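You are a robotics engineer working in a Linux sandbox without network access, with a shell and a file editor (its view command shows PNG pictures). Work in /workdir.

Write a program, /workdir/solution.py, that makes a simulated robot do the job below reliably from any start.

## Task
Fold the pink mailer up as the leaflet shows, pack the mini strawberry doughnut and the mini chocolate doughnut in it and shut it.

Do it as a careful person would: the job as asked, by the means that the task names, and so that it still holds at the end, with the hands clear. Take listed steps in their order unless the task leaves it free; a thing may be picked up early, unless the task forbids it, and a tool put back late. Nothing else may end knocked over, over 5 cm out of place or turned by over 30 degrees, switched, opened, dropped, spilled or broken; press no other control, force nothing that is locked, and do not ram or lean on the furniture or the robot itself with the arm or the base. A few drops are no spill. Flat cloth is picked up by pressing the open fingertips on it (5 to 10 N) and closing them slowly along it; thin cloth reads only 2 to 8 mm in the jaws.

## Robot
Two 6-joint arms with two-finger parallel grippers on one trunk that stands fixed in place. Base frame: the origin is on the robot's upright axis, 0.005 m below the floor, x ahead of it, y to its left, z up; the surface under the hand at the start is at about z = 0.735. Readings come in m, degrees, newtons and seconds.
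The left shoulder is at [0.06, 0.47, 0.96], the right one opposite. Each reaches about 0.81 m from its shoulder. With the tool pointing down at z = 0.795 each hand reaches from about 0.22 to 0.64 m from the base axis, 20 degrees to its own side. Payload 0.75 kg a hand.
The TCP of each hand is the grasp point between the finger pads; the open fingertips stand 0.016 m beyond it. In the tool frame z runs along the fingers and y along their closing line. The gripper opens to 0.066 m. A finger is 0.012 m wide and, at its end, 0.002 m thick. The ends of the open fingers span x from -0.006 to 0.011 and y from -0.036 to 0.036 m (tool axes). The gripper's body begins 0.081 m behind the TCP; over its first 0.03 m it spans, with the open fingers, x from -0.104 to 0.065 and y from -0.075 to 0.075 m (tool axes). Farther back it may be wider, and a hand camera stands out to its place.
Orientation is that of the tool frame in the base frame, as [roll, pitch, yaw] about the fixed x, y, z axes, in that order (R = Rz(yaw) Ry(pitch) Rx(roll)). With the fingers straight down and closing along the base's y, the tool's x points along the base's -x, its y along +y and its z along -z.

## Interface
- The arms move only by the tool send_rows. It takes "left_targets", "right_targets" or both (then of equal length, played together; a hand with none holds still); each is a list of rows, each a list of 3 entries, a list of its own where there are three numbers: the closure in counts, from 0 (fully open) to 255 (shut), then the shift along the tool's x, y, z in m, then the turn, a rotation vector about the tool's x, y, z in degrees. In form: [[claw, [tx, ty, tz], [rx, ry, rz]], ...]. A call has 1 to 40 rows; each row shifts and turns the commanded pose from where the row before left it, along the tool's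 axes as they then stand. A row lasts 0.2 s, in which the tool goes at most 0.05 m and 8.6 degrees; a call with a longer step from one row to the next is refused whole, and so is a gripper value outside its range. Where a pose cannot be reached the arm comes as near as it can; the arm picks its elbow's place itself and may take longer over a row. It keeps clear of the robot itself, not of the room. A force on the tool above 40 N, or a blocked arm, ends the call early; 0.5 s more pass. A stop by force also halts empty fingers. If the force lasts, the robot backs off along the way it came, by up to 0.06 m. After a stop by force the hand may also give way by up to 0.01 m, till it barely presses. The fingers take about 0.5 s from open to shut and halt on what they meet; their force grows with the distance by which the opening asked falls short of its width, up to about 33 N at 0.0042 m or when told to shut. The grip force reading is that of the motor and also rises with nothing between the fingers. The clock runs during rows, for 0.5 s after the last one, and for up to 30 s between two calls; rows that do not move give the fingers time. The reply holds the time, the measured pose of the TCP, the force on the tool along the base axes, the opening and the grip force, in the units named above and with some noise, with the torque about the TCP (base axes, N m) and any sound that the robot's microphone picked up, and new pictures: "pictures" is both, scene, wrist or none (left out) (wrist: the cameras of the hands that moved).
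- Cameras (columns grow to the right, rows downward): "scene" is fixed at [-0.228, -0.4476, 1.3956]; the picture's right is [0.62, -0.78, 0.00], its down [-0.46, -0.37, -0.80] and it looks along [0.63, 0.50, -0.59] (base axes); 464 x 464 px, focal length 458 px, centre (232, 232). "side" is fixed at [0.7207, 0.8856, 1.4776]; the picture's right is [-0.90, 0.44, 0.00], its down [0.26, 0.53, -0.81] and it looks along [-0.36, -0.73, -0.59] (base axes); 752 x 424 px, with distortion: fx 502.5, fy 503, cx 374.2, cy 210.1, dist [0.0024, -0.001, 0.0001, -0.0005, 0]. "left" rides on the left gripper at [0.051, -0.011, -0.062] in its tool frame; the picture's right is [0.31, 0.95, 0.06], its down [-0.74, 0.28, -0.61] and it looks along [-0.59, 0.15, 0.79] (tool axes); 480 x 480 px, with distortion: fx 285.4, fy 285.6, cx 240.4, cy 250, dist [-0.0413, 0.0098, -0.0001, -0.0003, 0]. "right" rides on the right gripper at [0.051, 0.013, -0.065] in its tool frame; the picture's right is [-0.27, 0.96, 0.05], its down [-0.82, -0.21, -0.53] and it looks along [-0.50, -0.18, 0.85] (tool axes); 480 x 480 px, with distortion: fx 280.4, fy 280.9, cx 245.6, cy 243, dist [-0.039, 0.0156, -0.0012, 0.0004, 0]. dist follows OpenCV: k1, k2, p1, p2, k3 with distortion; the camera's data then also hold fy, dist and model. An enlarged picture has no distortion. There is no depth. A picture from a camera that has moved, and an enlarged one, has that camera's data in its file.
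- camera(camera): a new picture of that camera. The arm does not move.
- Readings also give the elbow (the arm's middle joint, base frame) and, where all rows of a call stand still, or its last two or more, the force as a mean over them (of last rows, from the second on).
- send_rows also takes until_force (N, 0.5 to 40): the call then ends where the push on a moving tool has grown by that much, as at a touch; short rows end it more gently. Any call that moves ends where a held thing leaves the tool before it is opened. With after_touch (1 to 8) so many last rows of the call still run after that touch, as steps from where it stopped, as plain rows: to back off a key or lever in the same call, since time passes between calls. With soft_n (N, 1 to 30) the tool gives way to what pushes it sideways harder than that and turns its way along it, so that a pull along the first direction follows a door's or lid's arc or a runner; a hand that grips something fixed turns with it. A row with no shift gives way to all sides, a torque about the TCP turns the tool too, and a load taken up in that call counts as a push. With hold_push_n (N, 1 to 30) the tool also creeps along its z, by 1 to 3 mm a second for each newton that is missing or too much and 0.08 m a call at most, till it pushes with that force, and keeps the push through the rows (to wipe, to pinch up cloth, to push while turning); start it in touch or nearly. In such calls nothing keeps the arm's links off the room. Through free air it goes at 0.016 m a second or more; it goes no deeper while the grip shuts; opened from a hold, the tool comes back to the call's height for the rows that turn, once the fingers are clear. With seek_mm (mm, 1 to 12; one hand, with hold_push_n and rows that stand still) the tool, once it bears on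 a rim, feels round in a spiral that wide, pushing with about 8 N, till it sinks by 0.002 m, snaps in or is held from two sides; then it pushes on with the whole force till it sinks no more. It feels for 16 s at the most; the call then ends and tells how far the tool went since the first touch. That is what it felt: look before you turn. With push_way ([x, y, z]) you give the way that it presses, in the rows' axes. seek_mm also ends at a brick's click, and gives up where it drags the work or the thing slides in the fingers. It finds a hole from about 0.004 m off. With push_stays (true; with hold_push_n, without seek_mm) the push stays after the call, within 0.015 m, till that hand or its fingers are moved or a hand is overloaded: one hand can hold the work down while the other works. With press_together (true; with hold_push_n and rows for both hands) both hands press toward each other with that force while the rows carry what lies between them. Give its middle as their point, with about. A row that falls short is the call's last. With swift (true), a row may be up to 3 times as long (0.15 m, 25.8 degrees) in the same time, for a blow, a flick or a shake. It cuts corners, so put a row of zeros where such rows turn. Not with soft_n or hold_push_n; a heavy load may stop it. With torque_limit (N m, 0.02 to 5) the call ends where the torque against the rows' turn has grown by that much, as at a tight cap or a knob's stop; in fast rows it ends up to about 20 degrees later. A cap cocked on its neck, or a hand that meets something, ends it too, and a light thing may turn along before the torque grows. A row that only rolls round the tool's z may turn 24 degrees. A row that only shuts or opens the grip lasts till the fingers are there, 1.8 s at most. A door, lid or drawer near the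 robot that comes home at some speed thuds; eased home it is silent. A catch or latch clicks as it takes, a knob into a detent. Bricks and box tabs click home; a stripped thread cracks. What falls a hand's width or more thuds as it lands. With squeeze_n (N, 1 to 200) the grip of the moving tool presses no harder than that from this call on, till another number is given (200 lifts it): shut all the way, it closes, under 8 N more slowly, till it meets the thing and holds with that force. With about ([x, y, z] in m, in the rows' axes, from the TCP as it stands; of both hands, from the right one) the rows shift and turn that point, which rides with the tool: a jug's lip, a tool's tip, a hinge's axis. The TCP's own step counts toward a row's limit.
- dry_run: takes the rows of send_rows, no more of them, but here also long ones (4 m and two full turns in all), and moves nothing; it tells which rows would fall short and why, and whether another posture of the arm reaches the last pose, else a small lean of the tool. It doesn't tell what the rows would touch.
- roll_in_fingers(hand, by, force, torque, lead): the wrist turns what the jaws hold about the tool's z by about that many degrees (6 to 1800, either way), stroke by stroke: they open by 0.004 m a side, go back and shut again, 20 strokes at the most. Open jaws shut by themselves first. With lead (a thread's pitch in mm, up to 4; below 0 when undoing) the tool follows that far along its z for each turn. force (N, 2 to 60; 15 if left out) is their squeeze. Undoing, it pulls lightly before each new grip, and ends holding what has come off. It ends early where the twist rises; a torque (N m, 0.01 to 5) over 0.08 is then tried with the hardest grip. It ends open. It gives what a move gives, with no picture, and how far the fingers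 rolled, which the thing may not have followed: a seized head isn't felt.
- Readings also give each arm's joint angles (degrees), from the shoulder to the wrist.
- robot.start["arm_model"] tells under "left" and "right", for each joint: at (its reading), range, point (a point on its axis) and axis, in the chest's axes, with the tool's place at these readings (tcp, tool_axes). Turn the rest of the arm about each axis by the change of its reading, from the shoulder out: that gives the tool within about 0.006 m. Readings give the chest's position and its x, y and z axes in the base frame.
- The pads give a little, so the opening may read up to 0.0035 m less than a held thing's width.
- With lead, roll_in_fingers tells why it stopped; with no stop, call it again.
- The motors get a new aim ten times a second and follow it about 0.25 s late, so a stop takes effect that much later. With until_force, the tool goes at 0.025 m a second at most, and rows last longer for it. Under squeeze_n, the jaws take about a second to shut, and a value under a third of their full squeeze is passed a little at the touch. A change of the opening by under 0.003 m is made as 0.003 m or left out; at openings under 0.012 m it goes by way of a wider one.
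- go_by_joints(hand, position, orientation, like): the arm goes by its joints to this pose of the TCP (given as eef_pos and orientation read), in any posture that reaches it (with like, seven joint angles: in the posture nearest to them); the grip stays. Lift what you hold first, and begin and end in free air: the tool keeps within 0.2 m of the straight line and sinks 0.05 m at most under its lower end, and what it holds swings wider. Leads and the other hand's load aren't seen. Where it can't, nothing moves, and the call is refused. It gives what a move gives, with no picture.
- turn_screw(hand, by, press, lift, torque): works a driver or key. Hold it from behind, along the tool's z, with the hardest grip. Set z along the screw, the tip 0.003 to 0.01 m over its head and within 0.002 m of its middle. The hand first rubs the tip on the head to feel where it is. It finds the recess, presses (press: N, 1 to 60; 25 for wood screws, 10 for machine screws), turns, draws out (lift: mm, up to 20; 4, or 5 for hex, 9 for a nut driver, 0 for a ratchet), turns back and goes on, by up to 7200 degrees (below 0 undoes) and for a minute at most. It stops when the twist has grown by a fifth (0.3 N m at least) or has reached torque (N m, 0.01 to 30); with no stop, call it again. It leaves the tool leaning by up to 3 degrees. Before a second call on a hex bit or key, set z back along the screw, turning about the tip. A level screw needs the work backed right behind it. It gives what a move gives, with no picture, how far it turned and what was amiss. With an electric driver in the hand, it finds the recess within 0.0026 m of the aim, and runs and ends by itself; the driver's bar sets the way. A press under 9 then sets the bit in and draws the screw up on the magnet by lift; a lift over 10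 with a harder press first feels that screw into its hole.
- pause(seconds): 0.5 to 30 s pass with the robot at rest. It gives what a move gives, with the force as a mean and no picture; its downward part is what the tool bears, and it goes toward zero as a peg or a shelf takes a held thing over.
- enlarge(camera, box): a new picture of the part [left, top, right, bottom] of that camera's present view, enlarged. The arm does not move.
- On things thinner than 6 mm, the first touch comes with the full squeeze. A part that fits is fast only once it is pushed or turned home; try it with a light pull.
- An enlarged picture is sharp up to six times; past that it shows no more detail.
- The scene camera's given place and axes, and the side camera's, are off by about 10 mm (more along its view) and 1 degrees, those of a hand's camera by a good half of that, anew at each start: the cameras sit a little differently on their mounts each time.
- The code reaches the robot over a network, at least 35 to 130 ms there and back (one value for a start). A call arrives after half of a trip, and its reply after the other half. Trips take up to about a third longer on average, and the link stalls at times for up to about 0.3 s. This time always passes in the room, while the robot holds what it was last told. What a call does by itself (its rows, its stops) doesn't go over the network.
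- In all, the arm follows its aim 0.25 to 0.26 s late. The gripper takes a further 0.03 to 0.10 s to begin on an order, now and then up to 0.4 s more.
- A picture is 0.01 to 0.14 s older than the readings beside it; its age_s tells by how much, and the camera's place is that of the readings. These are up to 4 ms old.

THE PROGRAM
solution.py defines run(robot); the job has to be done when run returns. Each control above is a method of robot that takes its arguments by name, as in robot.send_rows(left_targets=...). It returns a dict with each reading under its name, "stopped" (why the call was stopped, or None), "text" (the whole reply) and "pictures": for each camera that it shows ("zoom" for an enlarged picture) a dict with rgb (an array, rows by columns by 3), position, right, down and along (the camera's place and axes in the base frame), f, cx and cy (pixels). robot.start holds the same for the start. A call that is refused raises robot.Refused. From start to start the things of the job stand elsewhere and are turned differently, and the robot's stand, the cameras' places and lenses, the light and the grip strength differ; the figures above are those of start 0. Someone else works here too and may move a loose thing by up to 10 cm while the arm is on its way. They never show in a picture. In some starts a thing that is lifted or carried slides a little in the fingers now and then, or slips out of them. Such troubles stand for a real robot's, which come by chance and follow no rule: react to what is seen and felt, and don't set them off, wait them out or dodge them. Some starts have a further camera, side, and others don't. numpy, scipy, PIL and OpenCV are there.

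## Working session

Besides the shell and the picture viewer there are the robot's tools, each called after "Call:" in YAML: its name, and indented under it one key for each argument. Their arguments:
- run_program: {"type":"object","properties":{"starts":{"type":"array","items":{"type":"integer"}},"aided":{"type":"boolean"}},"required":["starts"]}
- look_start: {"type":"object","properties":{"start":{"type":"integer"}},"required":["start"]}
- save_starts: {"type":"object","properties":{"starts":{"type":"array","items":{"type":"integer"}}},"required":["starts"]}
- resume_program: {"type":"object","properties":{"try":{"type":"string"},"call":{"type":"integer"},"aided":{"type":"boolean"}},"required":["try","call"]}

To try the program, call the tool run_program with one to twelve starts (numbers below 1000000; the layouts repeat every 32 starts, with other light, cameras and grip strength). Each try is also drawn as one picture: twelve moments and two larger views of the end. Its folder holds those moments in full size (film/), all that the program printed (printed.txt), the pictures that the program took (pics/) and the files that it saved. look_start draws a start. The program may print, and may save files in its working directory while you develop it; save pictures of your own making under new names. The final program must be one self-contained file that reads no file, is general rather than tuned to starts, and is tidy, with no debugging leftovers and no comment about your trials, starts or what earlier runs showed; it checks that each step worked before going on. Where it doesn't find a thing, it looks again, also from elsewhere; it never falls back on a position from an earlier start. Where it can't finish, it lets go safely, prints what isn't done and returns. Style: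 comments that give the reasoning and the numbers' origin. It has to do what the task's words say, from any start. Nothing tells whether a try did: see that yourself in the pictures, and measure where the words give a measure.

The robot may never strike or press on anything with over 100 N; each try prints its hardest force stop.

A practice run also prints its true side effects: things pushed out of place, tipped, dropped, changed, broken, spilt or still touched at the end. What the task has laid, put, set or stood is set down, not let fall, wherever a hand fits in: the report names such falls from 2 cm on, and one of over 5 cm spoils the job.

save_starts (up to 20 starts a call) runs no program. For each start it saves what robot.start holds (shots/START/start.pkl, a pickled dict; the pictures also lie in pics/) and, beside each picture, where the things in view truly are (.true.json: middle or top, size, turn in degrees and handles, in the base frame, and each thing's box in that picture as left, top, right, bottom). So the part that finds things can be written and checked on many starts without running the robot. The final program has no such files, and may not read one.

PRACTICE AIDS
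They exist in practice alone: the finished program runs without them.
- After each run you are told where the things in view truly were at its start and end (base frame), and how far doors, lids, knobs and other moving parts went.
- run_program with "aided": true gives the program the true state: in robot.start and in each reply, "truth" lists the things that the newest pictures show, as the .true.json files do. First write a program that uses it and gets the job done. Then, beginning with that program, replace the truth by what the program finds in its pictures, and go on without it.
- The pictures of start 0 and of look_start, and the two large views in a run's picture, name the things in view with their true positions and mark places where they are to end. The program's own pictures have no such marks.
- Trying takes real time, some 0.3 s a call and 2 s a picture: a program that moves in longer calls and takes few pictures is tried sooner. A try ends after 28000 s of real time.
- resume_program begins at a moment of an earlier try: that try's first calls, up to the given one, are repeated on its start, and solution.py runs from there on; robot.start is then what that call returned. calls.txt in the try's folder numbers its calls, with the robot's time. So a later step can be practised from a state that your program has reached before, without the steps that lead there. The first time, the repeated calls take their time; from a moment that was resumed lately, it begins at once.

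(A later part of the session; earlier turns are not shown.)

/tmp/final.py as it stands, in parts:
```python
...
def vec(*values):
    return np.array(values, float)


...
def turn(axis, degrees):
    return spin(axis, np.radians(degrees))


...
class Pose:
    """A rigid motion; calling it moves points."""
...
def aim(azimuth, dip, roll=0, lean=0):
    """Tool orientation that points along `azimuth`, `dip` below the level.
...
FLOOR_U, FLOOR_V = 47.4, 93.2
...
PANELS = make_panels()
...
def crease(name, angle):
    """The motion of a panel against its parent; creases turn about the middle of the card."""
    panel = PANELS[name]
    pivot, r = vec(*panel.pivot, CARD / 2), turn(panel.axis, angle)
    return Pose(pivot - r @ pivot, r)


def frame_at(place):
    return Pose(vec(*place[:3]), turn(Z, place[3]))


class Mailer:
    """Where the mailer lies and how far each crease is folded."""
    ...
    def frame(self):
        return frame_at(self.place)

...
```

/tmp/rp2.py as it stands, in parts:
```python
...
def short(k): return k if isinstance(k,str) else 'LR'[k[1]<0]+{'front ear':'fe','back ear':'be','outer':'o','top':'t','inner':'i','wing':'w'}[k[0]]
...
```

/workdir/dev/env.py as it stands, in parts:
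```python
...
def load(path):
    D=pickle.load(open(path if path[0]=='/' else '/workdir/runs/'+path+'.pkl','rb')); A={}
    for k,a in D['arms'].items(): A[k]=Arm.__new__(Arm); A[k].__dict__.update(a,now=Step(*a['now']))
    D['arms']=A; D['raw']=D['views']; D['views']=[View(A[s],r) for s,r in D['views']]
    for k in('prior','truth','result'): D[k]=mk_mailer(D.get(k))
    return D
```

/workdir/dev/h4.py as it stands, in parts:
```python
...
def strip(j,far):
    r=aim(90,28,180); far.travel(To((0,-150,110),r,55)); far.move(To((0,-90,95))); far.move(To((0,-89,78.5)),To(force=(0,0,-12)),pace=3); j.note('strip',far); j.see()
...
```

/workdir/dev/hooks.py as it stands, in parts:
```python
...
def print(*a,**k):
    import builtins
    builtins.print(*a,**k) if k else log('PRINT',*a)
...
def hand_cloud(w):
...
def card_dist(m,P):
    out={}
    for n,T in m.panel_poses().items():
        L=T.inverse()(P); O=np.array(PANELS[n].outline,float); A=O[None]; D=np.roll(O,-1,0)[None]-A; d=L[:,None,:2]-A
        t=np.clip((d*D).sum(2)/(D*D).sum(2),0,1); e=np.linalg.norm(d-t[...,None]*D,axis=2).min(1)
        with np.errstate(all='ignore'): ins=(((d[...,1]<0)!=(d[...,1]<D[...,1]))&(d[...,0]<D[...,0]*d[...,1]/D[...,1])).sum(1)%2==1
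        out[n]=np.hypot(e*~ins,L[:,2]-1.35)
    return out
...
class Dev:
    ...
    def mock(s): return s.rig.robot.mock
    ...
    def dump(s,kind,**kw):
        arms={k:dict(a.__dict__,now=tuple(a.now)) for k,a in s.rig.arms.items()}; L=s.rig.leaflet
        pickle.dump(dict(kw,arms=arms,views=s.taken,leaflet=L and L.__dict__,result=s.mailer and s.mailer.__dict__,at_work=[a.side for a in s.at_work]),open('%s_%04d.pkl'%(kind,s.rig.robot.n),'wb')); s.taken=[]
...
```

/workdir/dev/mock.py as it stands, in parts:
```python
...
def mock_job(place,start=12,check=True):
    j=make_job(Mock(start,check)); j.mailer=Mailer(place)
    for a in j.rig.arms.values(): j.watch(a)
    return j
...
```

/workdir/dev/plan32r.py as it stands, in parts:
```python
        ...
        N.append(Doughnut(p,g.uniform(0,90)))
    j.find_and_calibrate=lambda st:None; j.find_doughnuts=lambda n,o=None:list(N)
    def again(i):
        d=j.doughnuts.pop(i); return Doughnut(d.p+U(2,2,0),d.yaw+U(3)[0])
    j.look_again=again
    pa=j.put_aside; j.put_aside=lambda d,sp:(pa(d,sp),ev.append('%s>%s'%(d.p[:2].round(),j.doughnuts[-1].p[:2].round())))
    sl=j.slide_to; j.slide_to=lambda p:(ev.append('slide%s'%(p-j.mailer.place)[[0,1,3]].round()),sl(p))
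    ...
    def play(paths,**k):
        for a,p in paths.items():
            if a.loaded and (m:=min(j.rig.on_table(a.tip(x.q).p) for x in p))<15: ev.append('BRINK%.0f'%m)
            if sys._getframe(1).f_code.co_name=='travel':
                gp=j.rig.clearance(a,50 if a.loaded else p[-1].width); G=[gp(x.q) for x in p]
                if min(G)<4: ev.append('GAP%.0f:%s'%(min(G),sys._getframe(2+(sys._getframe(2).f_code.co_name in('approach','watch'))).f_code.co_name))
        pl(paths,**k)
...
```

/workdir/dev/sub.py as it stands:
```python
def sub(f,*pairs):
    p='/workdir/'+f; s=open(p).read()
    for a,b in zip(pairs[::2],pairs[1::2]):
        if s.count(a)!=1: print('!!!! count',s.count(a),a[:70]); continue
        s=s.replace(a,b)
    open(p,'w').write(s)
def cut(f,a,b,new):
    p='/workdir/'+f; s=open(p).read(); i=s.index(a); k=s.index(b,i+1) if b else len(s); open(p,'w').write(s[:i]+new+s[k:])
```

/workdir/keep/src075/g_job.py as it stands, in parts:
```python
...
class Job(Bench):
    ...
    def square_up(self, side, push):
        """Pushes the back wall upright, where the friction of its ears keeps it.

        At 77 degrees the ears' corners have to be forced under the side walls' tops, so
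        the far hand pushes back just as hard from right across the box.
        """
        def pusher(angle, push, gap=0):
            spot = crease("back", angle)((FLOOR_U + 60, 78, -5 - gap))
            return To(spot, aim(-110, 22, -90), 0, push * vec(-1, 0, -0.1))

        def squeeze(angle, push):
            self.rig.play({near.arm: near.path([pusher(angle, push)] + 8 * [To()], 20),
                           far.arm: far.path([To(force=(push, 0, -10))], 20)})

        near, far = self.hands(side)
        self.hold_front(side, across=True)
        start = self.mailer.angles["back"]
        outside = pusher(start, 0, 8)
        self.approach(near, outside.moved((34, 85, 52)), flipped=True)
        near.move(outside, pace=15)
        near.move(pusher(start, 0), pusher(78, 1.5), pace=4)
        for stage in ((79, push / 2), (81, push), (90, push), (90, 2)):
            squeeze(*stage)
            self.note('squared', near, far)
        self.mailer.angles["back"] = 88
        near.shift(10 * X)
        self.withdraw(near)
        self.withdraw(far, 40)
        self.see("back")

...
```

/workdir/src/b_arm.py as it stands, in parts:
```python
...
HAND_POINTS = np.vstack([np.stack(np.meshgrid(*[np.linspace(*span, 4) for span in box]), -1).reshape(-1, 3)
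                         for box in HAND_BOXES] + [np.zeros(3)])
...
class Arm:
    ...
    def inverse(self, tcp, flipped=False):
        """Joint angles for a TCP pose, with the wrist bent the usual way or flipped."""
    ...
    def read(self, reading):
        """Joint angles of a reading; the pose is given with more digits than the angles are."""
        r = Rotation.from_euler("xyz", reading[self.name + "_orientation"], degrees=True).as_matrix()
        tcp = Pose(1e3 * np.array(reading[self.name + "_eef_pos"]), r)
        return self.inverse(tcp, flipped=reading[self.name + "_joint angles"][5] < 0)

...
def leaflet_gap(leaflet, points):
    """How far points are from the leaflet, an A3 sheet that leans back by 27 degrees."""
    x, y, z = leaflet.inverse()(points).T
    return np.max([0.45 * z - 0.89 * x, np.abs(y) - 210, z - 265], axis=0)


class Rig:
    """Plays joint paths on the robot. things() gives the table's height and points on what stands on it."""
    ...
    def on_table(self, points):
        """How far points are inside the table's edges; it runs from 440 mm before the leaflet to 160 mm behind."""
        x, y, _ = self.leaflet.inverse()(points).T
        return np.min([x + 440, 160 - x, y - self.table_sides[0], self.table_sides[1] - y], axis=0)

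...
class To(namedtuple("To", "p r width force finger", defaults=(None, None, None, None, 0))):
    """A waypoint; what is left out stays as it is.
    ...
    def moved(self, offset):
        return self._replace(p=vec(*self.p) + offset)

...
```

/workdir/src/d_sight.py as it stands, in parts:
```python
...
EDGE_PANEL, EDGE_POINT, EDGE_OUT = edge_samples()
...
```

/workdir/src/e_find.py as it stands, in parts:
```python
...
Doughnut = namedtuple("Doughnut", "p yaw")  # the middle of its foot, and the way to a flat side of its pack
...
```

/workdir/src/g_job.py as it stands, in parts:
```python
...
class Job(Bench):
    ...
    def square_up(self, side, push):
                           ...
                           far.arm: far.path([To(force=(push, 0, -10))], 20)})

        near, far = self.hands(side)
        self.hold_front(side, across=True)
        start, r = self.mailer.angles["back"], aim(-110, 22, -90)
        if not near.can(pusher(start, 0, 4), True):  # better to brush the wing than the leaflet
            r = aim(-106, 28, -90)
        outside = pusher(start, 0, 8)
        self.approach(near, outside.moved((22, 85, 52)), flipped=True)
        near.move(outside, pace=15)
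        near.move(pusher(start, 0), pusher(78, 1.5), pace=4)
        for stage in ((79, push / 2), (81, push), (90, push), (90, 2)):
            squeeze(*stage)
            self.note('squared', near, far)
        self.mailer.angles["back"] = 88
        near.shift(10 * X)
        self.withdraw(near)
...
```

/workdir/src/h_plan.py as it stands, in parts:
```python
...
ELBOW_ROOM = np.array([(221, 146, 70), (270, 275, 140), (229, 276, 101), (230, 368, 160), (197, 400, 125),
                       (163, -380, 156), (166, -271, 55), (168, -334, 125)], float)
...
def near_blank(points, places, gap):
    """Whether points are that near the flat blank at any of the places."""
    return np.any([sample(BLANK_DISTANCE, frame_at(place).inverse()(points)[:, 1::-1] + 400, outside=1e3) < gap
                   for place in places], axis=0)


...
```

```bash
cd /workdir; export OMP_NUM_THREADS=1; sed "s/if min(G)<4: ev.append(/if min(G)<4: builtins.print(np.round(G),[a.tip(x.q).p.round().tolist() for x in p][::3],[round(j.rig.room(a,x.q)) for x in p],j.mailer.angles['back']); ev.append(/" dev/plan32r.py > /tmp/pr.py; python3 /tmp/pr.py 201 | cut -c1-900; sed -i 's/moved((22, 85, 52))/moved((34, 85, 52))/' src/g_job.py; python3 /tmp/pr.py 201 | cut -c1-900;  sed -i 's/moved((34, 85, 52))/moved((22, 85, 52))/' src/g_job.py
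```

```text
[48. 48. 48. 49. 51. 50. 47. 44. 40. 36. 33. 31. 29. 28. 27. 27. 28. 22. 17. 11.  7.  3. -0.] [[620.0, -239.0, 976.0], [619.0, -219.0, 968.0], [610.0, -199.0, 953.0], [594.0, -183.0, 934.0], [571.0, -173.0, 911.0], [543.0, -169.0, 886.0], [510.0, -174.0, 860.0], [476.0, -187.0, 835.0]] [48, 48, 48, 49, 51, 50, 47, 44, 40, 36, 33, 31, 29, 28, 27, 27, 28, 22, 17, 11, 7, 3, 0] 62.2678270359752
201 place [354 -30] side -1 table -436.22193419973 [289 -302]>[430 -390] slide[0 9 17] GAP-0:square_up
[114. 109. 103.  97.  91.  84.  78.  71.  63.  55.  48.  41.  34.  28.  23.  24.  16.  13.  18.  26.  20.  24.  17.  12.   9.   7.   5.   4.] [[355.0, 179.0, 972.0], [391.0, 158.0, 971.0], [426.0, 140.0, 963.0], [459.0, 125.0, 950.0], [488.0, 115.0, 931.0], [514.0, 109.0, 907.0], [534.0, 107.0, 880.0], [549.0, 110.0, 849.0], [531.0, 106.0, 823.0], [509.0, 106.0, 798.0]] [170, 175, 175, 178, 178, 182, 182, 191, 201, 206, 190, 175, 161, 149, 137, 123, 110, 98, 88, 79, 72, 65, 68, 72, 77, 83, 88, 89] 62.2678270359752
[118. 115. 113. 110. 107. 103. 100.  97.  94.  90.  87.  83.  80.  76.  72.  69.  65.  61.  58.  54.  50.  47.  43.  40.  35.  31.  27.  25.  22.  19.  16.  13.  14.  15.  15.  14.  12.  11.  11.
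  11.   8.   5.   3.   3.   2.   1.] [[346.0, -241.0, 972.0], [355.0, -224.0, 973.0], [365.0, -207.0, 973.0], [374.0, -191.0, 973.0], [384.0, -174.0, 972.0], [394.0, -159.0, 971.0], [403.0, -144.0, 970.0], [413.0, -130.0, 968.0], [423.0, -117.0, 965.0], [433.0, -105.0, 961.0], [442.0, -95.0, 957.0], [450.0, -86.0, 952.0], [458.0, -80.0, 946.0], [465.0, -75.0, 939.0], [470.0, -73.0, 932.0], [474.0, -74.0, 924.0]] [164, 167, 169, 168, 169, 169, 170, 171, 173, 175, 177, 179, 172, 163, 156, 149, 142, 137, 131, 127, 122, 115, 109, 103, 99, 95, 92, 90, 88, 88, 89, 90, 89, 83, 78, 73, 68, 64, 55, 46, 37, 29, 21, 14, 8, 2] 62.2678270359752
[118. 115. 113. 110. 107. 103. 100.  97.  94.  90.  87.  83.  80.  76.  72.  69.  65.  61.  58.  54.  50.  47.  43.  40.  35.  31.  27.  25.  22.  19.  16.  13.  14.  15.  15.  14.  12.  11.  11.
  11.   8.   5.   3.   3.   2.   1.] [[346.0, -241.0, 972.0], [355.0, -224.0, 973.0], [365.0, -207.0, 973.0], [374.0, -191.0, 973.0], [384.0, -174.0, 972.0], [394.0, -159.0, 971.0], [403.0, -144.0, 970.0], [413.0, -130.0, 968.0], [423.0, -117.0, 965.0], [433.0, -105.0, 961.0], [442.0, -95.0, 957.0], [450.0, -86.0, 952.0], [458.0, -80.0, 946.0], [465.0, -75.0, 939.0], [470.0, -73.0, 932.0], [474.0, -74.0, 924.0]] [164, 167, 169, 168, 169, 169, 170, 171, 173, 175, 177, 179, 172, 163, 156, 149, 142, 137, 131, 127, 122, 115, 109, 103, 99, 95, 92, 90, 88, 88, 89, 90, 89, 83, 78, 73, 68, 64, 55, 46, 37, 29, 21, 14, 8, 2] 62.2678270359752
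[118. 115. 113. 110. 107. 103. 100.  97.  94.  90.  87.  83.  80.  76.  72.  69.  65.  61.  58.  54.  50.  47.  43.  40.  35.  31.  27.  25.  22.  19.  16.  13.  14.  15.  15.  14.  12.  11.  11.
  11.   8.   5.   3.   3.   2.   1.] [[346.0, -241.0, 972.0], [355.0, -224.0, 973.0], [365.0, -207.0, 973.0], [374.0, -191.0, 973.0], [384.0, -174.0, 972.0], [394.0, -159.0, 971.0], [403.0, -144.0, 970.0], [413.0, -130.0, 968.0], [423.0, -117.0, 965.0], [433.0, -105.0, 961.0], [442.0, -95.0, 957.0], [450.0, -86.0, 952.0], [458.0, -80.0, 946.0], [465.0, -75.0, 939.0], [470.0, -73.0, 932.0], [474.0, -74.0, 924.0]] [164, 167, 169, 168, 169, 169, 170, 171, 173, 175, 177, 179, 172, 163, 156, 149, 142, 137, 131, 127, 122, 115, 109, 103, 99, 95, 92, 90, 88, 88, 89, 90, 89, 83, 78, 73, 68, 64, 55, 46, 37, 29, 21, 14, 8, 2] 62.2678270359752
201 place [354 -30] side -1 table -436.22193419973 [289 -302]>[430 -390] slide[0 9 17] ! the right hand has no room at [476 -193 82 GAP4:pick [509 106]>[430 240] GAP1:shut_lid ! the right hand has no room at [473 -58 904] GAP1:shut_lid GAP1:shut_lid 
    achieve:43<finish_box:217 it is not so that the box is square
```

```bash
cd /workdir; export OMP_NUM_THREADS=1; cat > dev/sq3.py <<'E'
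exec(open('/workdir/dev/mock.py').read())
import builtins
def log(*a): pass
D=pickle.load(open('/workdir/dev/lay2.pkl','rb')); R={0:-508,1:-394,2:-372,3:-404,5:-400,9:-444,10:-356,14:-412,16:-432,22:-460,26:-492,28:-400,29:-396}
for r in (aim(-110,22,-90),aim(-106,28,-90)):
  o=To(crease('back',61)((FLOOR_U+60,78,-13)),r,0)
  for w in (o,o.moved((22,85,52)),o.moved((12,85,60))):
    P=Pose(w.p,w.r)(HAND_POINTS); builtins.print([P[np.argmax(P@vec(.89*np.cos(a),.89*np.sin(a),-.45))].round().tolist() for a in np.radians([-25,0,25])])
for s in range(32):
    place,L,nuts,top=D[s]; L=Pose(**L)
    rooms={side:[leaflet_gap(L, frame_at(vec(x,y,place[2],0))(ELBOW_ROOM * (1, side, 1))).min() for x,y in product((354,366),(-45,0,45))] for side in(1,-1)}
    if max(max(rooms[1][3:]),max(rooms[-1][3:]))<25: builtins.print(s,L.p.round(),np.degrees(np.arctan2(L.r[1,0],L.r[0,0])).round(),np.round(rooms[1]),np.round(rooms[-1]))
E
python3 dev/sq3.py
```

```text
[[234.0, 144.0, 65.0], [250.0, 187.0, 84.0], [250.0, 187.0, 84.0]]
[[256.0, 229.0, 117.0], [272.0, 272.0, 136.0], [272.0, 272.0, 136.0]]
[[246.0, 229.0, 125.0], [262.0, 272.0, 144.0], [262.0, 272.0, 144.0]]
[[229.0, 151.0, 76.0], [241.0, 194.0, 100.0], [241.0, 194.0, 100.0]]
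[[251.0, 236.0, 128.0], [263.0, 279.0, 152.0], [263.0, 279.0, 152.0]]
[[241.0, 236.0, 136.0], [253.0, 279.0, 160.0], [253.0, 279.0, 160.0]]
1 [ 476. -317.  735.] -32.0 [-12.   9.  31. -21.   0.  21.] [-61. -40. -19. -70. -49. -28.]
3 [536. 135. 739.] 14.0 [-34. -43. -51. -44. -54. -54.] [ 19.   9.  -0.   9.  -1. -11.]
5 [535. 224. 727.] 37.0 [-25. -49. -64. -33. -58. -72.] [ 24.  -0. -24.  15.  -9. -33.]
22 [ 551. -133.  721.] -12.0 [18. 26. 35.  8. 16. 24.] [-35. -27. -18. -45. -37. -29.]
```

```bash
cd /workdir; python3 - <<'E'
import glob,re,pickle,numpy as np
D=pickle.load(open('/workdir/dev/lay2.pkl','rb'))
rows=[]
for r in glob.glob('runs/07*_start*'):
    s=int(r.split('start')[1])
    try: l=[x for x in open(r+'/log.txt') if x.startswith('cal')][0]
    except Exception: continue
    rows.append((s%32,s,re.sub(r'\s+',' ',l.strip().replace('array','').replace('leaflet',''))[4:],D[s%32][0].round(),np.round(D[s%32][1]['p'][:2])))
for x in sorted(rows,key=lambda x:x[:2]): print(*x)
E
```

```text
0 64 [351.4 -68.1 736.7 -33.6] (([670., 71., 737.]), -6.0) [350. -71. 735. -34.] [650.  36.]
1 33 [288.6 100.7 738.9 12.4] (([567., 112., 739.]), 14.0) [ 270. -129.  735.  -33.] [ 476. -317.]
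1 97 [288.8 100.5 726.5 12.4] (([570., 115., 727.]), 12.0) [ 270. -129.  735.  -33.] [ 476. -317.]
1 97 [289.2 100.5 727.1 12.4] (([571., 118., 727.]), 14.0) [ 270. -129.  735.  -33.] [ 476. -317.]
1 129 [288.7 100.8 737.8 12.5] (([570., 118., 738.]), 14.0) [ 270. -129.  735.  -33.] [ 476. -317.]
2 98 [269.4 -46.7 728.7 -1.8] (([ 540., -151., 729.]), -12.0) [271. -44. 722.  -1.] [ 556. -131.]
2 98 [269. -46.6 728.5 -1.8] (([ 540., -151., 729.]), -12.0) [271. -44. 722.  -1.] [ 556. -131.]
2 130 [269.2 -46.8 723.5 -1.8] (([ 540., -152., 723.]), -12.0) [271. -44. 722.  -1.] [ 556. -131.]
3 67 [233.9 80.8 723.1 7.8] (([555., 145., 723.]), 14.0) [233.  80. 739.   8.] [536. 135.]
3 131 [233.8 80.6 740.7 7.8] (([555., 145., 741.]), 14.0) [233.  80. 739.   8.] [536. 135.]
4 100 [296.6 22. 730.3 -9.7] (([622., -26., 730.]), -2.0) [300.  21. 730. -10.] [622. -13.]
5 101 [272.9 15.5 734.6 35. ] (([538., 225., 735.]), 36.0) [275.  15. 727.  35.] [535. 224.]
6 38 [275.7 18.3 722.2 -18.6] (([618., 79., 722.]), 8.0) [280.  17. 725. -19.] [623.  32.]
6 102 [275.9 18. 737.4 -18.6] (([613., 78., 737.]), 8.0) [280.  17. 725. -19.] [623.  32.]
7 103 [279. 77.3 731.5 6. ] (([609., 72., 731.]), 6.0) [278.  76. 724.   6.] [621.  37.]
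8 40 [291.8 35.5 732.1 7.9] (([583., 66., 732.]), 2.0) [291.  38. 734.   8.] [571.  93.]
9 73 [273.8 -35.6 727.3 -16.7] (([592., -50., 727.]), -14.0) [274. -39. 728. -17.] [588. -63.]
10 74 [244.7 -34.4 728.2 13.8] (([ 557., -176., 728.]), -14.0) [242. -35. 738.  14.] [ 550. -175.]
10 138 [244.9 -33.6 728.7 13.9] (([ 557., -175., 729.]), -14.0) [242. -35. 738.  14.] [ 550. -175.]
11 107 [353.1 -74.5 730.9 -24.8] (([643., -73., 731.]), -4.0) [353. -76. 724. -25.] [642. -89.]
12 76 [348.4 -18.9 723.5 4.9] (([636., 34., 723.]), 8.0) [350. -19. 720.   5.] [627.  38.]
13 45 [267.2 -45.9 739.3 28.7] (([ 584., -107., 739.]), 0.0) [266. -44. 727.  29.] [582. -95.]
14 110 [ 275.9 -197.3 730.8 -4.7] (([ 575., -193., 731.]), -12.0) [ 274. -198.  728.   -5.] [ 574. -240.]
14 142 [ 276.1 -197.3 738.2 -4.7] (([ 575., -198., 738.]), -12.0) [ 274. -198.  728.   -5.] [ 574. -240.]
15 79 [349.7 -13.7 737.8 -4.1] (([654., -64., 738.]), -6.0) [348. -14. 738.  -4.] [667. -61.]
16 80 [337.2 101.1 733.1 13.6] (([649., 131., 733.]), 16.0) [341.  99. 732.  13.] [647. 148.]
17 49 [318.4 110.1 733.2 7.5] (([629., 140., 733.]), 4.0) [315. 110. 731.   8.] [622. 120.]
17 49 [318.1 110.2 733.2 7.5] (([629., 140., 733.]), 4.0) [315. 110. 731.   8.] [622. 120.]
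17 145 [318.3 110.1 728.7 7.5] (([629., 140., 729.]), 4.0) [315. 110. 731.   8.] [622. 120.]
18 50 [ 325.7 -152.1 728.5 -9.3] (([ 620., -198., 728.]), -10.0) [ 320. -154.  722.   -9.] [ 623. -207.]
18 146 [ 326.1 -152.4 728.2 -9.3] (([ 619., -203., 728.]), -10.0) [ 320. -154.  722.   -9.] [ 623. -207.]
19 51 [286.4 26.3 734.8 6.8] (([604., -26., 735.]), -6.0) [285.  27. 727.   6.] [588. -65.]
20 116 [342.2 -13.1 724. 22.6] (([682., 80., 724.]), 16.0) [348. -13. 734.  23.] [666.  64.]
21 53 [251.8 78. 720. -0.9] (([572., 140., 720.]), 10.0) [250.  77. 728.  -1.] [581. 110.]
22 118 [264.4 128. 738.6 28. ] (([492., 296., 739.]), 32.0) [275. -93. 721. -17.] [ 551. -133.]
22 150 [264.2 127.4 740.3 28. ] (([485., 297., 740.]), 32.0) [275. -93. 721. -17.] [ 551. -133.]
23 55 [228.5 -10.5 726.7 -9. ] (([578., 25., 727.]), -10.0) [231. -11. 722.  -9.] [588. -73.]
24 56 [251.7 44.6 728.1 2.5] (([569., 7., 728.]), 0.0) [252.  43. 730.   2.] [578.   5.]
25 89 [290.6 -44.7 739.2 -35.5] (([579., -80., 739.]), 2.0) [289. -44. 734. -35.] [572. -73.]
26 90 [337.5 200.6 721.1 -4.6] (([649., 259., 721.]), 8.0) [337. 201. 736.  -5.] [638. 257.]
27 59 [305.8 -36.5 726.6 -15.2] (([ 589., -102., 727.]), 2.0) [306. -38. 739. -15.] [578. -93.]
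28 92 [ 380.7 -121.5 733.2 -9.3] (([ 696., -149., 733.]), -14.0) [ 379. -125.  728.  -10.] [ 694. -195.]
28 156 [ 380.5 -121.6 722. -9.3] (([ 695., -150., 722.]), -14.0) [ 379. -125.  728.  -10.] [ 694. -195.]
29 125 [ 299.7 -148.8 725.5 -4.6] (([ 650., -189., 725.]), -6.0) [ 302. -149.  734.   -5.] [ 625. -207.]
30 62 [292.9 -87.5 726.9 -11. ] (([ 595., -172., 727.]), -10.0) [295. -91. 726. -11.] [ 587. -204.]
30 158 [293.4 -87.8 729.5 -11.1] (([ 595., -177., 729.]), -10.0) [295. -91. 726. -11.] [ 587. -204.]
31 127 [282.8 -35.2 736.9 20.5] (([595., 20., 737.]), 6.0) [281. -32. 738.  21.] [577.  73.]
```

```bash
cd /workdir; export OMP_NUM_THREADS=1; cat > dev/sq4.py <<'E'
exec(open('/workdir/dev/mock.py').read())
import builtins
m=Mailer(vec(0,0,0,0)); m.angles.update({k:90 for k in PANELS if k in('front','back') or (not isinstance(k,str) and k[0]!='wing')})
P,N=hand_cloud(0)
for back in (61,68):
 m.angles['back']=back
 for r in (aim(-110,22,-90),aim(-106,28,-90)):
  o=To(crease('back',back)((FLOOR_U+60,78,-13)),r,0)
  for off in ((34,85,52),(22,85,52),(12,85,60),(15,60,30),(10,70,30)):
    row=[]
    for t in np.linspace(1,0,8):
        T=Pose(o.p+t*vec(*off),r); cd=card_dist(m,T(P)); n=min(cd,key=lambda n:cd[n].min()); row.append('%s%2.0f'%(short(n),cd[n].min()))
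    Q=Pose(o.p+off,r)(HAND_POINTS)
    builtins.print(back,off,' '.join(row),[round((Q@vec(.89*np.cos(a),.89*np.sin(a),-.45)).max()) for a in np.radians([0,14,30])])
  Q=Pose(o.p,r)(HAND_POINTS); builtins.print('   outside',[round((Q@vec(.89*np.cos(a),.89*np.sin(a),-.45)).max()) for a in np.radians([0,14,30])])
builtins.print([np.round(ELBOW_ROOM@vec(.89*np.cos(a),.89*np.sin(a),-.45)) for a in np.radians([0,14,30])])
E
python3 dev/sq4.py
```

```text
61 (34, 85, 52) Lw30 Lw18 Lw10 Lw 6 Lw 2 Lw 1 Lw 0 Lw 1 [192, 243, 279]
61 (22, 85, 52) Lw26 Lw15 Lw 8 Lw 4 Lw 2 Lw 1 Lw 1 Lw 1 [181, 233, 270]
61 (12, 85, 60) Lw22 Lw11 Lw 2 Lw 0 Lw 1 Lw 1 Lw 1 Lw 1 [169, 220, 259]
61 (15, 60, 30) Lw12 Lw 9 Lw 7 Lw 5 Lw 3 Lw 2 Lw 1 Lw 1 [185, 231, 263]
61 (10, 70, 30) Lw17 Lw13 Lw10 Lw 7 Lw 5 Lw 4 Lw 2 Lw 1 [180, 229, 264]
   outside [185, 219, 238]
61 (34, 85, 52) Lw28 Lw17 Lw 9 Lw 3 Lw 1 Lw 1 Lw 0 Lw 0 [176, 229, 267]
61 (22, 85, 52) Lw25 Lw14 Lw 6 Lw 3 Lw 1 Lw 0 Lw 0 Lw 0 [166, 219, 258]
61 (12, 85, 60) Lw22 Lw10 Lw 3 Lw 0 Lw 1 Lw 1 Lw 1 Lw 0 [153, 206, 247]
61 (15, 60, 30) Lw10 Lw 7 Lw 5 Lw 3 Lw 0 Lw 0 Lw 1 Lw 0 [169, 217, 252]
61 (10, 70, 30) Lw16 Lw11 Lw 7 Lw 2 Lw 0 Lw 0 Lw 0 Lw 0 [165, 215, 252]
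   outside [169, 205, 227]
68 (34, 85, 52) Lw33 Lw23 Lw16 Lw11 Lw 6 Lw 1 Lw 1 Lw 0 [184, 236, 272]
68 (22, 85, 52) Lw29 Lw17 Lw10 Lw 6 Lw 3 Lw 1 Lw 1 Lw 0 [174, 225, 263]
68 (12, 85, 60) Lw24 Lw13 Lw 5 Lw 1 Lw 0 Lw 0 Lw 0 Lw 0 [161, 213, 252]
68 (15, 60, 30) Lw14 Lw11 Lw 8 Lw 5 Lw 3 Lw 0 Lw 1 Lw 0 [177, 224, 257]
68 (10, 70, 30) Lw19 Lw15 Lw12 Lw 8 Lw 5 Lw 2 Lw 0 Lw 0 [173, 222, 257]
   outside [178, 211, 232]
68 (34, 85, 52) Lw32 Lw21 Lw14 Lw 7 Lw 1 Lw 0 Lw 1 Lw 1 [169, 222, 261]
68 (22, 85, 52) Lw27 Lw16 Lw 8 Lw 3 Lw 1 Lw 1 Lw 1 Lw 1 [158, 211, 252]
68 (12, 85, 60) Lw24 Lw12 Lw 4 Lw 1 Lw 1 Lw 0 Lw 0 Lw 1 [146, 199, 240]
68 (15, 60, 30) Lw12 Lw 8 Lw 5 Lw 1 Lw 0 Lw 0 Lw 1 Lw 1 [162, 210, 245]
68 (10, 70, 30) Lw18 Lw14 Lw10 Lw 6 Lw 3 Lw 1 Lw 1 Lw 1 [157, 208, 246]
   outside [162, 197, 220]
[array([165., 177., 158., 133., 119.,  75., 123.,  93.]), array([191., 229., 212., 206., 200., -11.,  60.,  17.]), array([ 204.,  267.,  254.,  269.,  274., -114.,  -17.,  -75.])]
```

```bash
cd /workdir; sed -i 's/moved((22, 85, 52))/moved((14, 75, 34))/' src/g_job.py; cat > dev/lay3.py <<'E'
exec(open('/workdir/dev/env.py').read())
out={}
for r in sorted(glob.glob('/workdir/runs/07*_start*')):
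    s=int(r.split('start')[1])
    try: L=open(r+'/log.txt').read().split('\n'); c=[x for x in L if x.startswith('cal')][0]; t=[x for x in L if x.startswith('place')][0]
    except Exception: continue
    num=lambda x:[float(a) for a in re.findall(r'-?\d+\.?\d*',x)]
    v=num(c); k=[i for i,x in enumerate(L) if 'SAVED found' in x][0]
    nuts=[num(x)[2:] for x in L[:k] if x.startswith('nut') and len(num(x))==5][-2:]
    out[s%32]=dict(place=vec(*v[:4]),leaflet=vec(*v[4:8]),side=num(t.split('table')[1])[0],nuts=nuts)
pickle.dump(out,open('/workdir/dev/lay3.pkl','wb'))
for s,d in sorted(out.items()):
    F=frame_at(d['leaflet']).inverse(); z=d['place'][2]
    print(s,'az %3.0f'%d['leaflet'][3],'robot',F((0,0,z))[:2].round(),'blank',F(d['place'][:3])[:2].round(),'%3.0f'%(d['place'][3]-d['leaflet'][3]),'side',d['side'],[F((*n[:2],z))[:2].round().astype(int).tolist() for n in d['nuts']])
E
python3 dev/lay3.py
```

```text
0 az  -6 robot [-659. -141.] blank [-302. -172.] -28 side -508.0 [[-318, -415], [-84, -4]]
1 az  14 robot [-583.   24.] blank [-278.   51.]  -2 side -404.0 [[-182, -211], [-48, 239]]
2 az -12 robot [-560.   35.] blank [-286.   46.]  10 side -372.0 [[-150, 284], [-157, -188]]
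3 az  14 robot [-574.   -6.] blank [-327.   15.]  -6 side -404.0 [[-234, -290], [-178, 222]]
4 az  -2 robot [-623.    4.] blank [-327.   37.]  -8 side -420.0 [[-121, 260], [-209, -299]]
5 az  36 robot [-568.  134.] blank [-338.  -14.]  -1 side -404.0 [[-276, -311], [-157, 304]]
6 az   8 robot [-618.    8.] blank [-342.  -13.] -27 side -408.0 [[-191, -311], [-92, 131]]
7 az   6 robot [-613.   -8.] blank [-328.   40.]   0 side -412.0 [[-162, -262], [-174, 231]]
8 az   2 robot [-585.  -46.] blank [-292.  -20.]   6 side -408.0 [[-166, -300], [-172, 201]]
9 az -14 robot [-587.  -95.] blank [-312.  -63.]  -3 side -444.0 [[-231, -312], [-152, 197]]
10 az -14 robot [-583.   35.] blank [-337.   62.]  28 side -360.0 [[-222, -224], [-157, 350]]
11 az  -4 robot [-647.   28.] blank [-289.  -22.] -21 side -404.0 [[-89, 176], [-43, -271]]
12 az   8 robot [-635.   55.] blank [-292.  -12.]  -3 side -404.0 [[-223, -258], [-168, 290]]
13 az   0 robot [-584.  107.] blank [-317.   61.]  29 side -356.0 [[-209, -263], [-209, 336]]
14 az -12 robot [-604.   74.] blank [-293.  -61.]   7 side -408.0 [[-57, -265], [-140, 210]]
15 az  -6 robot [-657.   -5.] blank [-308.   18.]   2 side -368.0 [[-223, -300], [-158, 297]]
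16 az  16 robot [-660.   53.] blank [-308.   57.]  -2 side -432.0 [[-323, -317], [-98, 189]]
17 az   4 robot [-637.  -96.] blank [-312.   -8.]   4 side -456.0 [[-155, 192], [-127, -307]]
18 az -10 robot [-645.   92.] blank [-297.   -1.]   1 side -376.0 [[-188, -227], [-253, 284]]
19 az  -6 robot [-603.  -37.] blank [-321.   19.]  13 side -404.0 [[-138, -255], [-123, 246]]
20 az  16 robot [-678.  111.] blank [-352.    4.]   7 side -396.0 [[-312, 278], [-141, -275]]
21 az  10 robot [-588.  -39.] blank [-326.   -5.] -11 side -408.0 [[-170, 149], [-194, -255]]
22 az  32 robot [-569.    5.] blank [-277.  -27.]  -4 side -464.0 [[-187, -254], [-177, 179]]
23 az -10 robot [-565. -125.] blank [-338.  -96.]   1 side -472.0 [[-199, -377], [-291, 208]]
24 az   0 robot [-569.   -7.] blank [-317.   38.]   2 side -396.0 [[-203, -237], [-117, 236]]
25 az   2 robot [-576.  100.] blank [-287.   45.] -38 side -388.0 [[-139, -201], [-116, 253]]
26 az   8 robot [-679. -166.] blank [-317.  -14.] -13 side -492.0 [[-208, -320], [-165, 158]]
27 az   2 robot [-585.  122.] blank [-281.   75.] -17 side -364.0 [[-99, -229], [-104, 270]]
28 az -14 robot [-711.  -23.] blank [-312.  -49.]   5 side -400.0 [[-113, -205], [-245, 201]]
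29 az  -6 robot [-666.  120.] blank [-353.    3.]   1 side -396.0 [[-77, 245], [-109, -278]]
30 az -10 robot [-617.   71.] blank [-313.   35.]  -1 side -404.0 [[-96, -272], [-158, 255]]
31 az   6 robot [-594.   42.] blank [-316.  -22.]  14 side -404.0 [[-257, -296], [-122, 262]]
```

```bash
cd /workdir; python3 - <<'E'
s=open('/workdir/dev/plan32r.py').read()
a=s.index("D=pickle.load"); b=s.index("    j.find_and_calibrate=")
new='''D=pickle.load(open('/workdir/dev/lay3.pkl','rb'))
def rel(d,m):
    F=frame_at(d['leaflet']).inverse(); z=d['place'][2]; M=vec(1,m,0)
    return dict(az=m*d['leaflet'][3],robot=F((0,0,z))*M,blank=F(d['place'][:3])*M,yaw=m*(d['place'][3]-d['leaflet'][3]),mid=m*(d['side']+400),nuts=[F((*n[:2],z))*M for n in d['nuts']])
def layout(g):
    U=lambda *a:g.uniform(-1,1,len(a))*a
    while True:
        A,B,C=[rel(D[g.integers(32)],g.choice([1,-1])) for _ in range(3)]; z=g.uniform(720,741)
        R=turn(Z,A['az']+U(2)[0]); blank=vec(A['blank'][0],C['blank'][1],0)+U(10,10,0); robot=A['robot']+(0,blank[1]-A['blank'][1],0)+U(4,15,0)
        L=Pose(z*Z-R@robot,R); place=vec(*L(blank),A['az']+B['yaw']+U(2)[0]); nuts=[L(n-B['blank']+blank+U(10,10,0)) for n in B['nuts']]
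        rig=Rig.__new__(Rig); rig.leaflet=L; rig.table_sides=(C['mid']-400,C['mid']+400)
        ok=lambda q:not near_blank(q[None],[place],30)[0] and rig.on_table(q)>50 and leaflet_gap(L,q)>36 and q[0]>225
        E=frame_at(place)(EDGE_POINT)
        if not all(map(ok,nuts)) or leaflet_gap(L,E).min()<5 or rig.on_table(E).min()<5 or abs(place[3])>40: continue
        if g.random()<.3:
            k=g.integers(2)
            for _ in range(20):
                q=nuts[k]+U(70,70,0)
                if ok(q) and np.linalg.norm(q-nuts[1-k])>70: nuts[k]=q; break
        return place,L,rig.table_sides,[Doughnut(p,g.uniform(0,90)) for p in nuts]
for seed in [int(a) for a in sys.argv[1:]]:
    g=np.random.default_rng(seed); U=lambda *a:g.uniform(-1,1,len(a))*a
    place,L,sides,N=layout(g); j=mock_job(place,12,check=False); j.rig.leaflet=L; j.rig.table_sides=sides; ev=['l%s %.0f b%s'%(L.p[:2].round(),np.degrees(np.arctan2(L.r[1,0],L.r[0,0])),place[[0,1,3]].round())]
    for a in j.rig.arms.values(): a.q_error=np.radians(U(.7,.7,1,2,2.5,2.5)); a.base_error=U(2,2,2)
'''
open('/workdir/dev/planx.py','w').write(s[:a]+new+s[b:])
E
cat > dev/px <<'E'
#!/bin/bash
cd /workdir; export OMP_NUM_THREADS=1; python3 dev/planx.py $(seq $1 2 $2) > /tmp/p1 2>&1 & python3 dev/planx.py $(seq $(($1+1)) 2 $2) > /tmp/p2 2>&1; wait; dev/pxs
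E
cat > dev/pxs <<'E'
#!/bin/bash
cat /tmp/p1 /tmp/p2 | grep -c '^[0-9]';  cat /tmp/p1 /tmp/p2 | sed 's/BRINK1[0-9]//g' | grep -E '!|[A-Z]|^ ' | sed 's/slide\[[^]]*\]/s/g; s/place //; s/side //; s/table [-0-9.]*//' | cut -c1-240
E
chmod +x dev/px dev/pxs; timeout 570 dev/px 0 79 || dev/pxs
```

```text
62
22 l[601 -265] -12 b[319 -162 -10] [360 -45] -1 [473 35]>[550 90] s [310 -443]>[310 -480] BRINK-20
30 l[579 -114] -15 b[278 -44 -16] [360 -30] 1 [312 -296]>[440 -390] [422 139]>[500 250] s GAP4:square_up
Traceback (most recent call last):
  File "/workdir/dev/planx.py", line 46, in <module>
    bad=try_steps(j,[j.set_out,j.raise_walls,j.fold_ears,j.roll_sides,lambda:j.mailer.angles.update(back=g.uniform(60,66)),j.finish_box,drift,j.pack_doughnuts,j.fold_lid_edges,j.close])
  File "<string>", line 25, in try_steps
  File "/workdir/src/h_plan.py", line 249, in pack_doughnuts
    self.achieve("both doughnuts are in the box", lambda: len(self.packed) == 2 and not astray(),
    ~~~~~~~~~~~~^^^^^^^^^^^^^^^^^^^^^^^^^^^^^^^^^^^^^^^^^^^^^^^^^^^^^^^^^^^^^^^^^^^^^^^^^^^^^^^^^
  File "/workdir/src/h_plan.py", line 37, in achieve
    act(*arguments)
    ~~~^^^^^^^^^^^^
  File "/workdir/src/h_plan.py", line 229, in pack_one
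    self.packed = self.look_inside()
                  ~~~~~~~~~~~~~~~~^^
  File "hooks", line 113, in look_inside
AttributeError: 'J' object has no attribute 'last_v'
7 l[640 -335] -8 b[342 -203  -9] [366 -45] -1 [431 79]>[540 100] s [409 -442]>[440 -440] BRINK-5
```

```bash
cd /workdir; python3 - <<'E'
exec(open('/workdir/dev/sub.py').read())
sub('dev/planx.py','''    j.look_again=again
''','''    j.look_again=again; inside=[]; j.look_inside=lambda:[Doughnut(j.mailer.frame()((0,v,0)),0) for v in inside]; pk=j.pack
    j.pack=lambda d,v:pk(d,v) and not inside.append(v)
''')
E
dev/go None; nohup dev/px 80 700 > /tmp/px.out 2>&1 &
sleep 2
```

```text
(no output)
```

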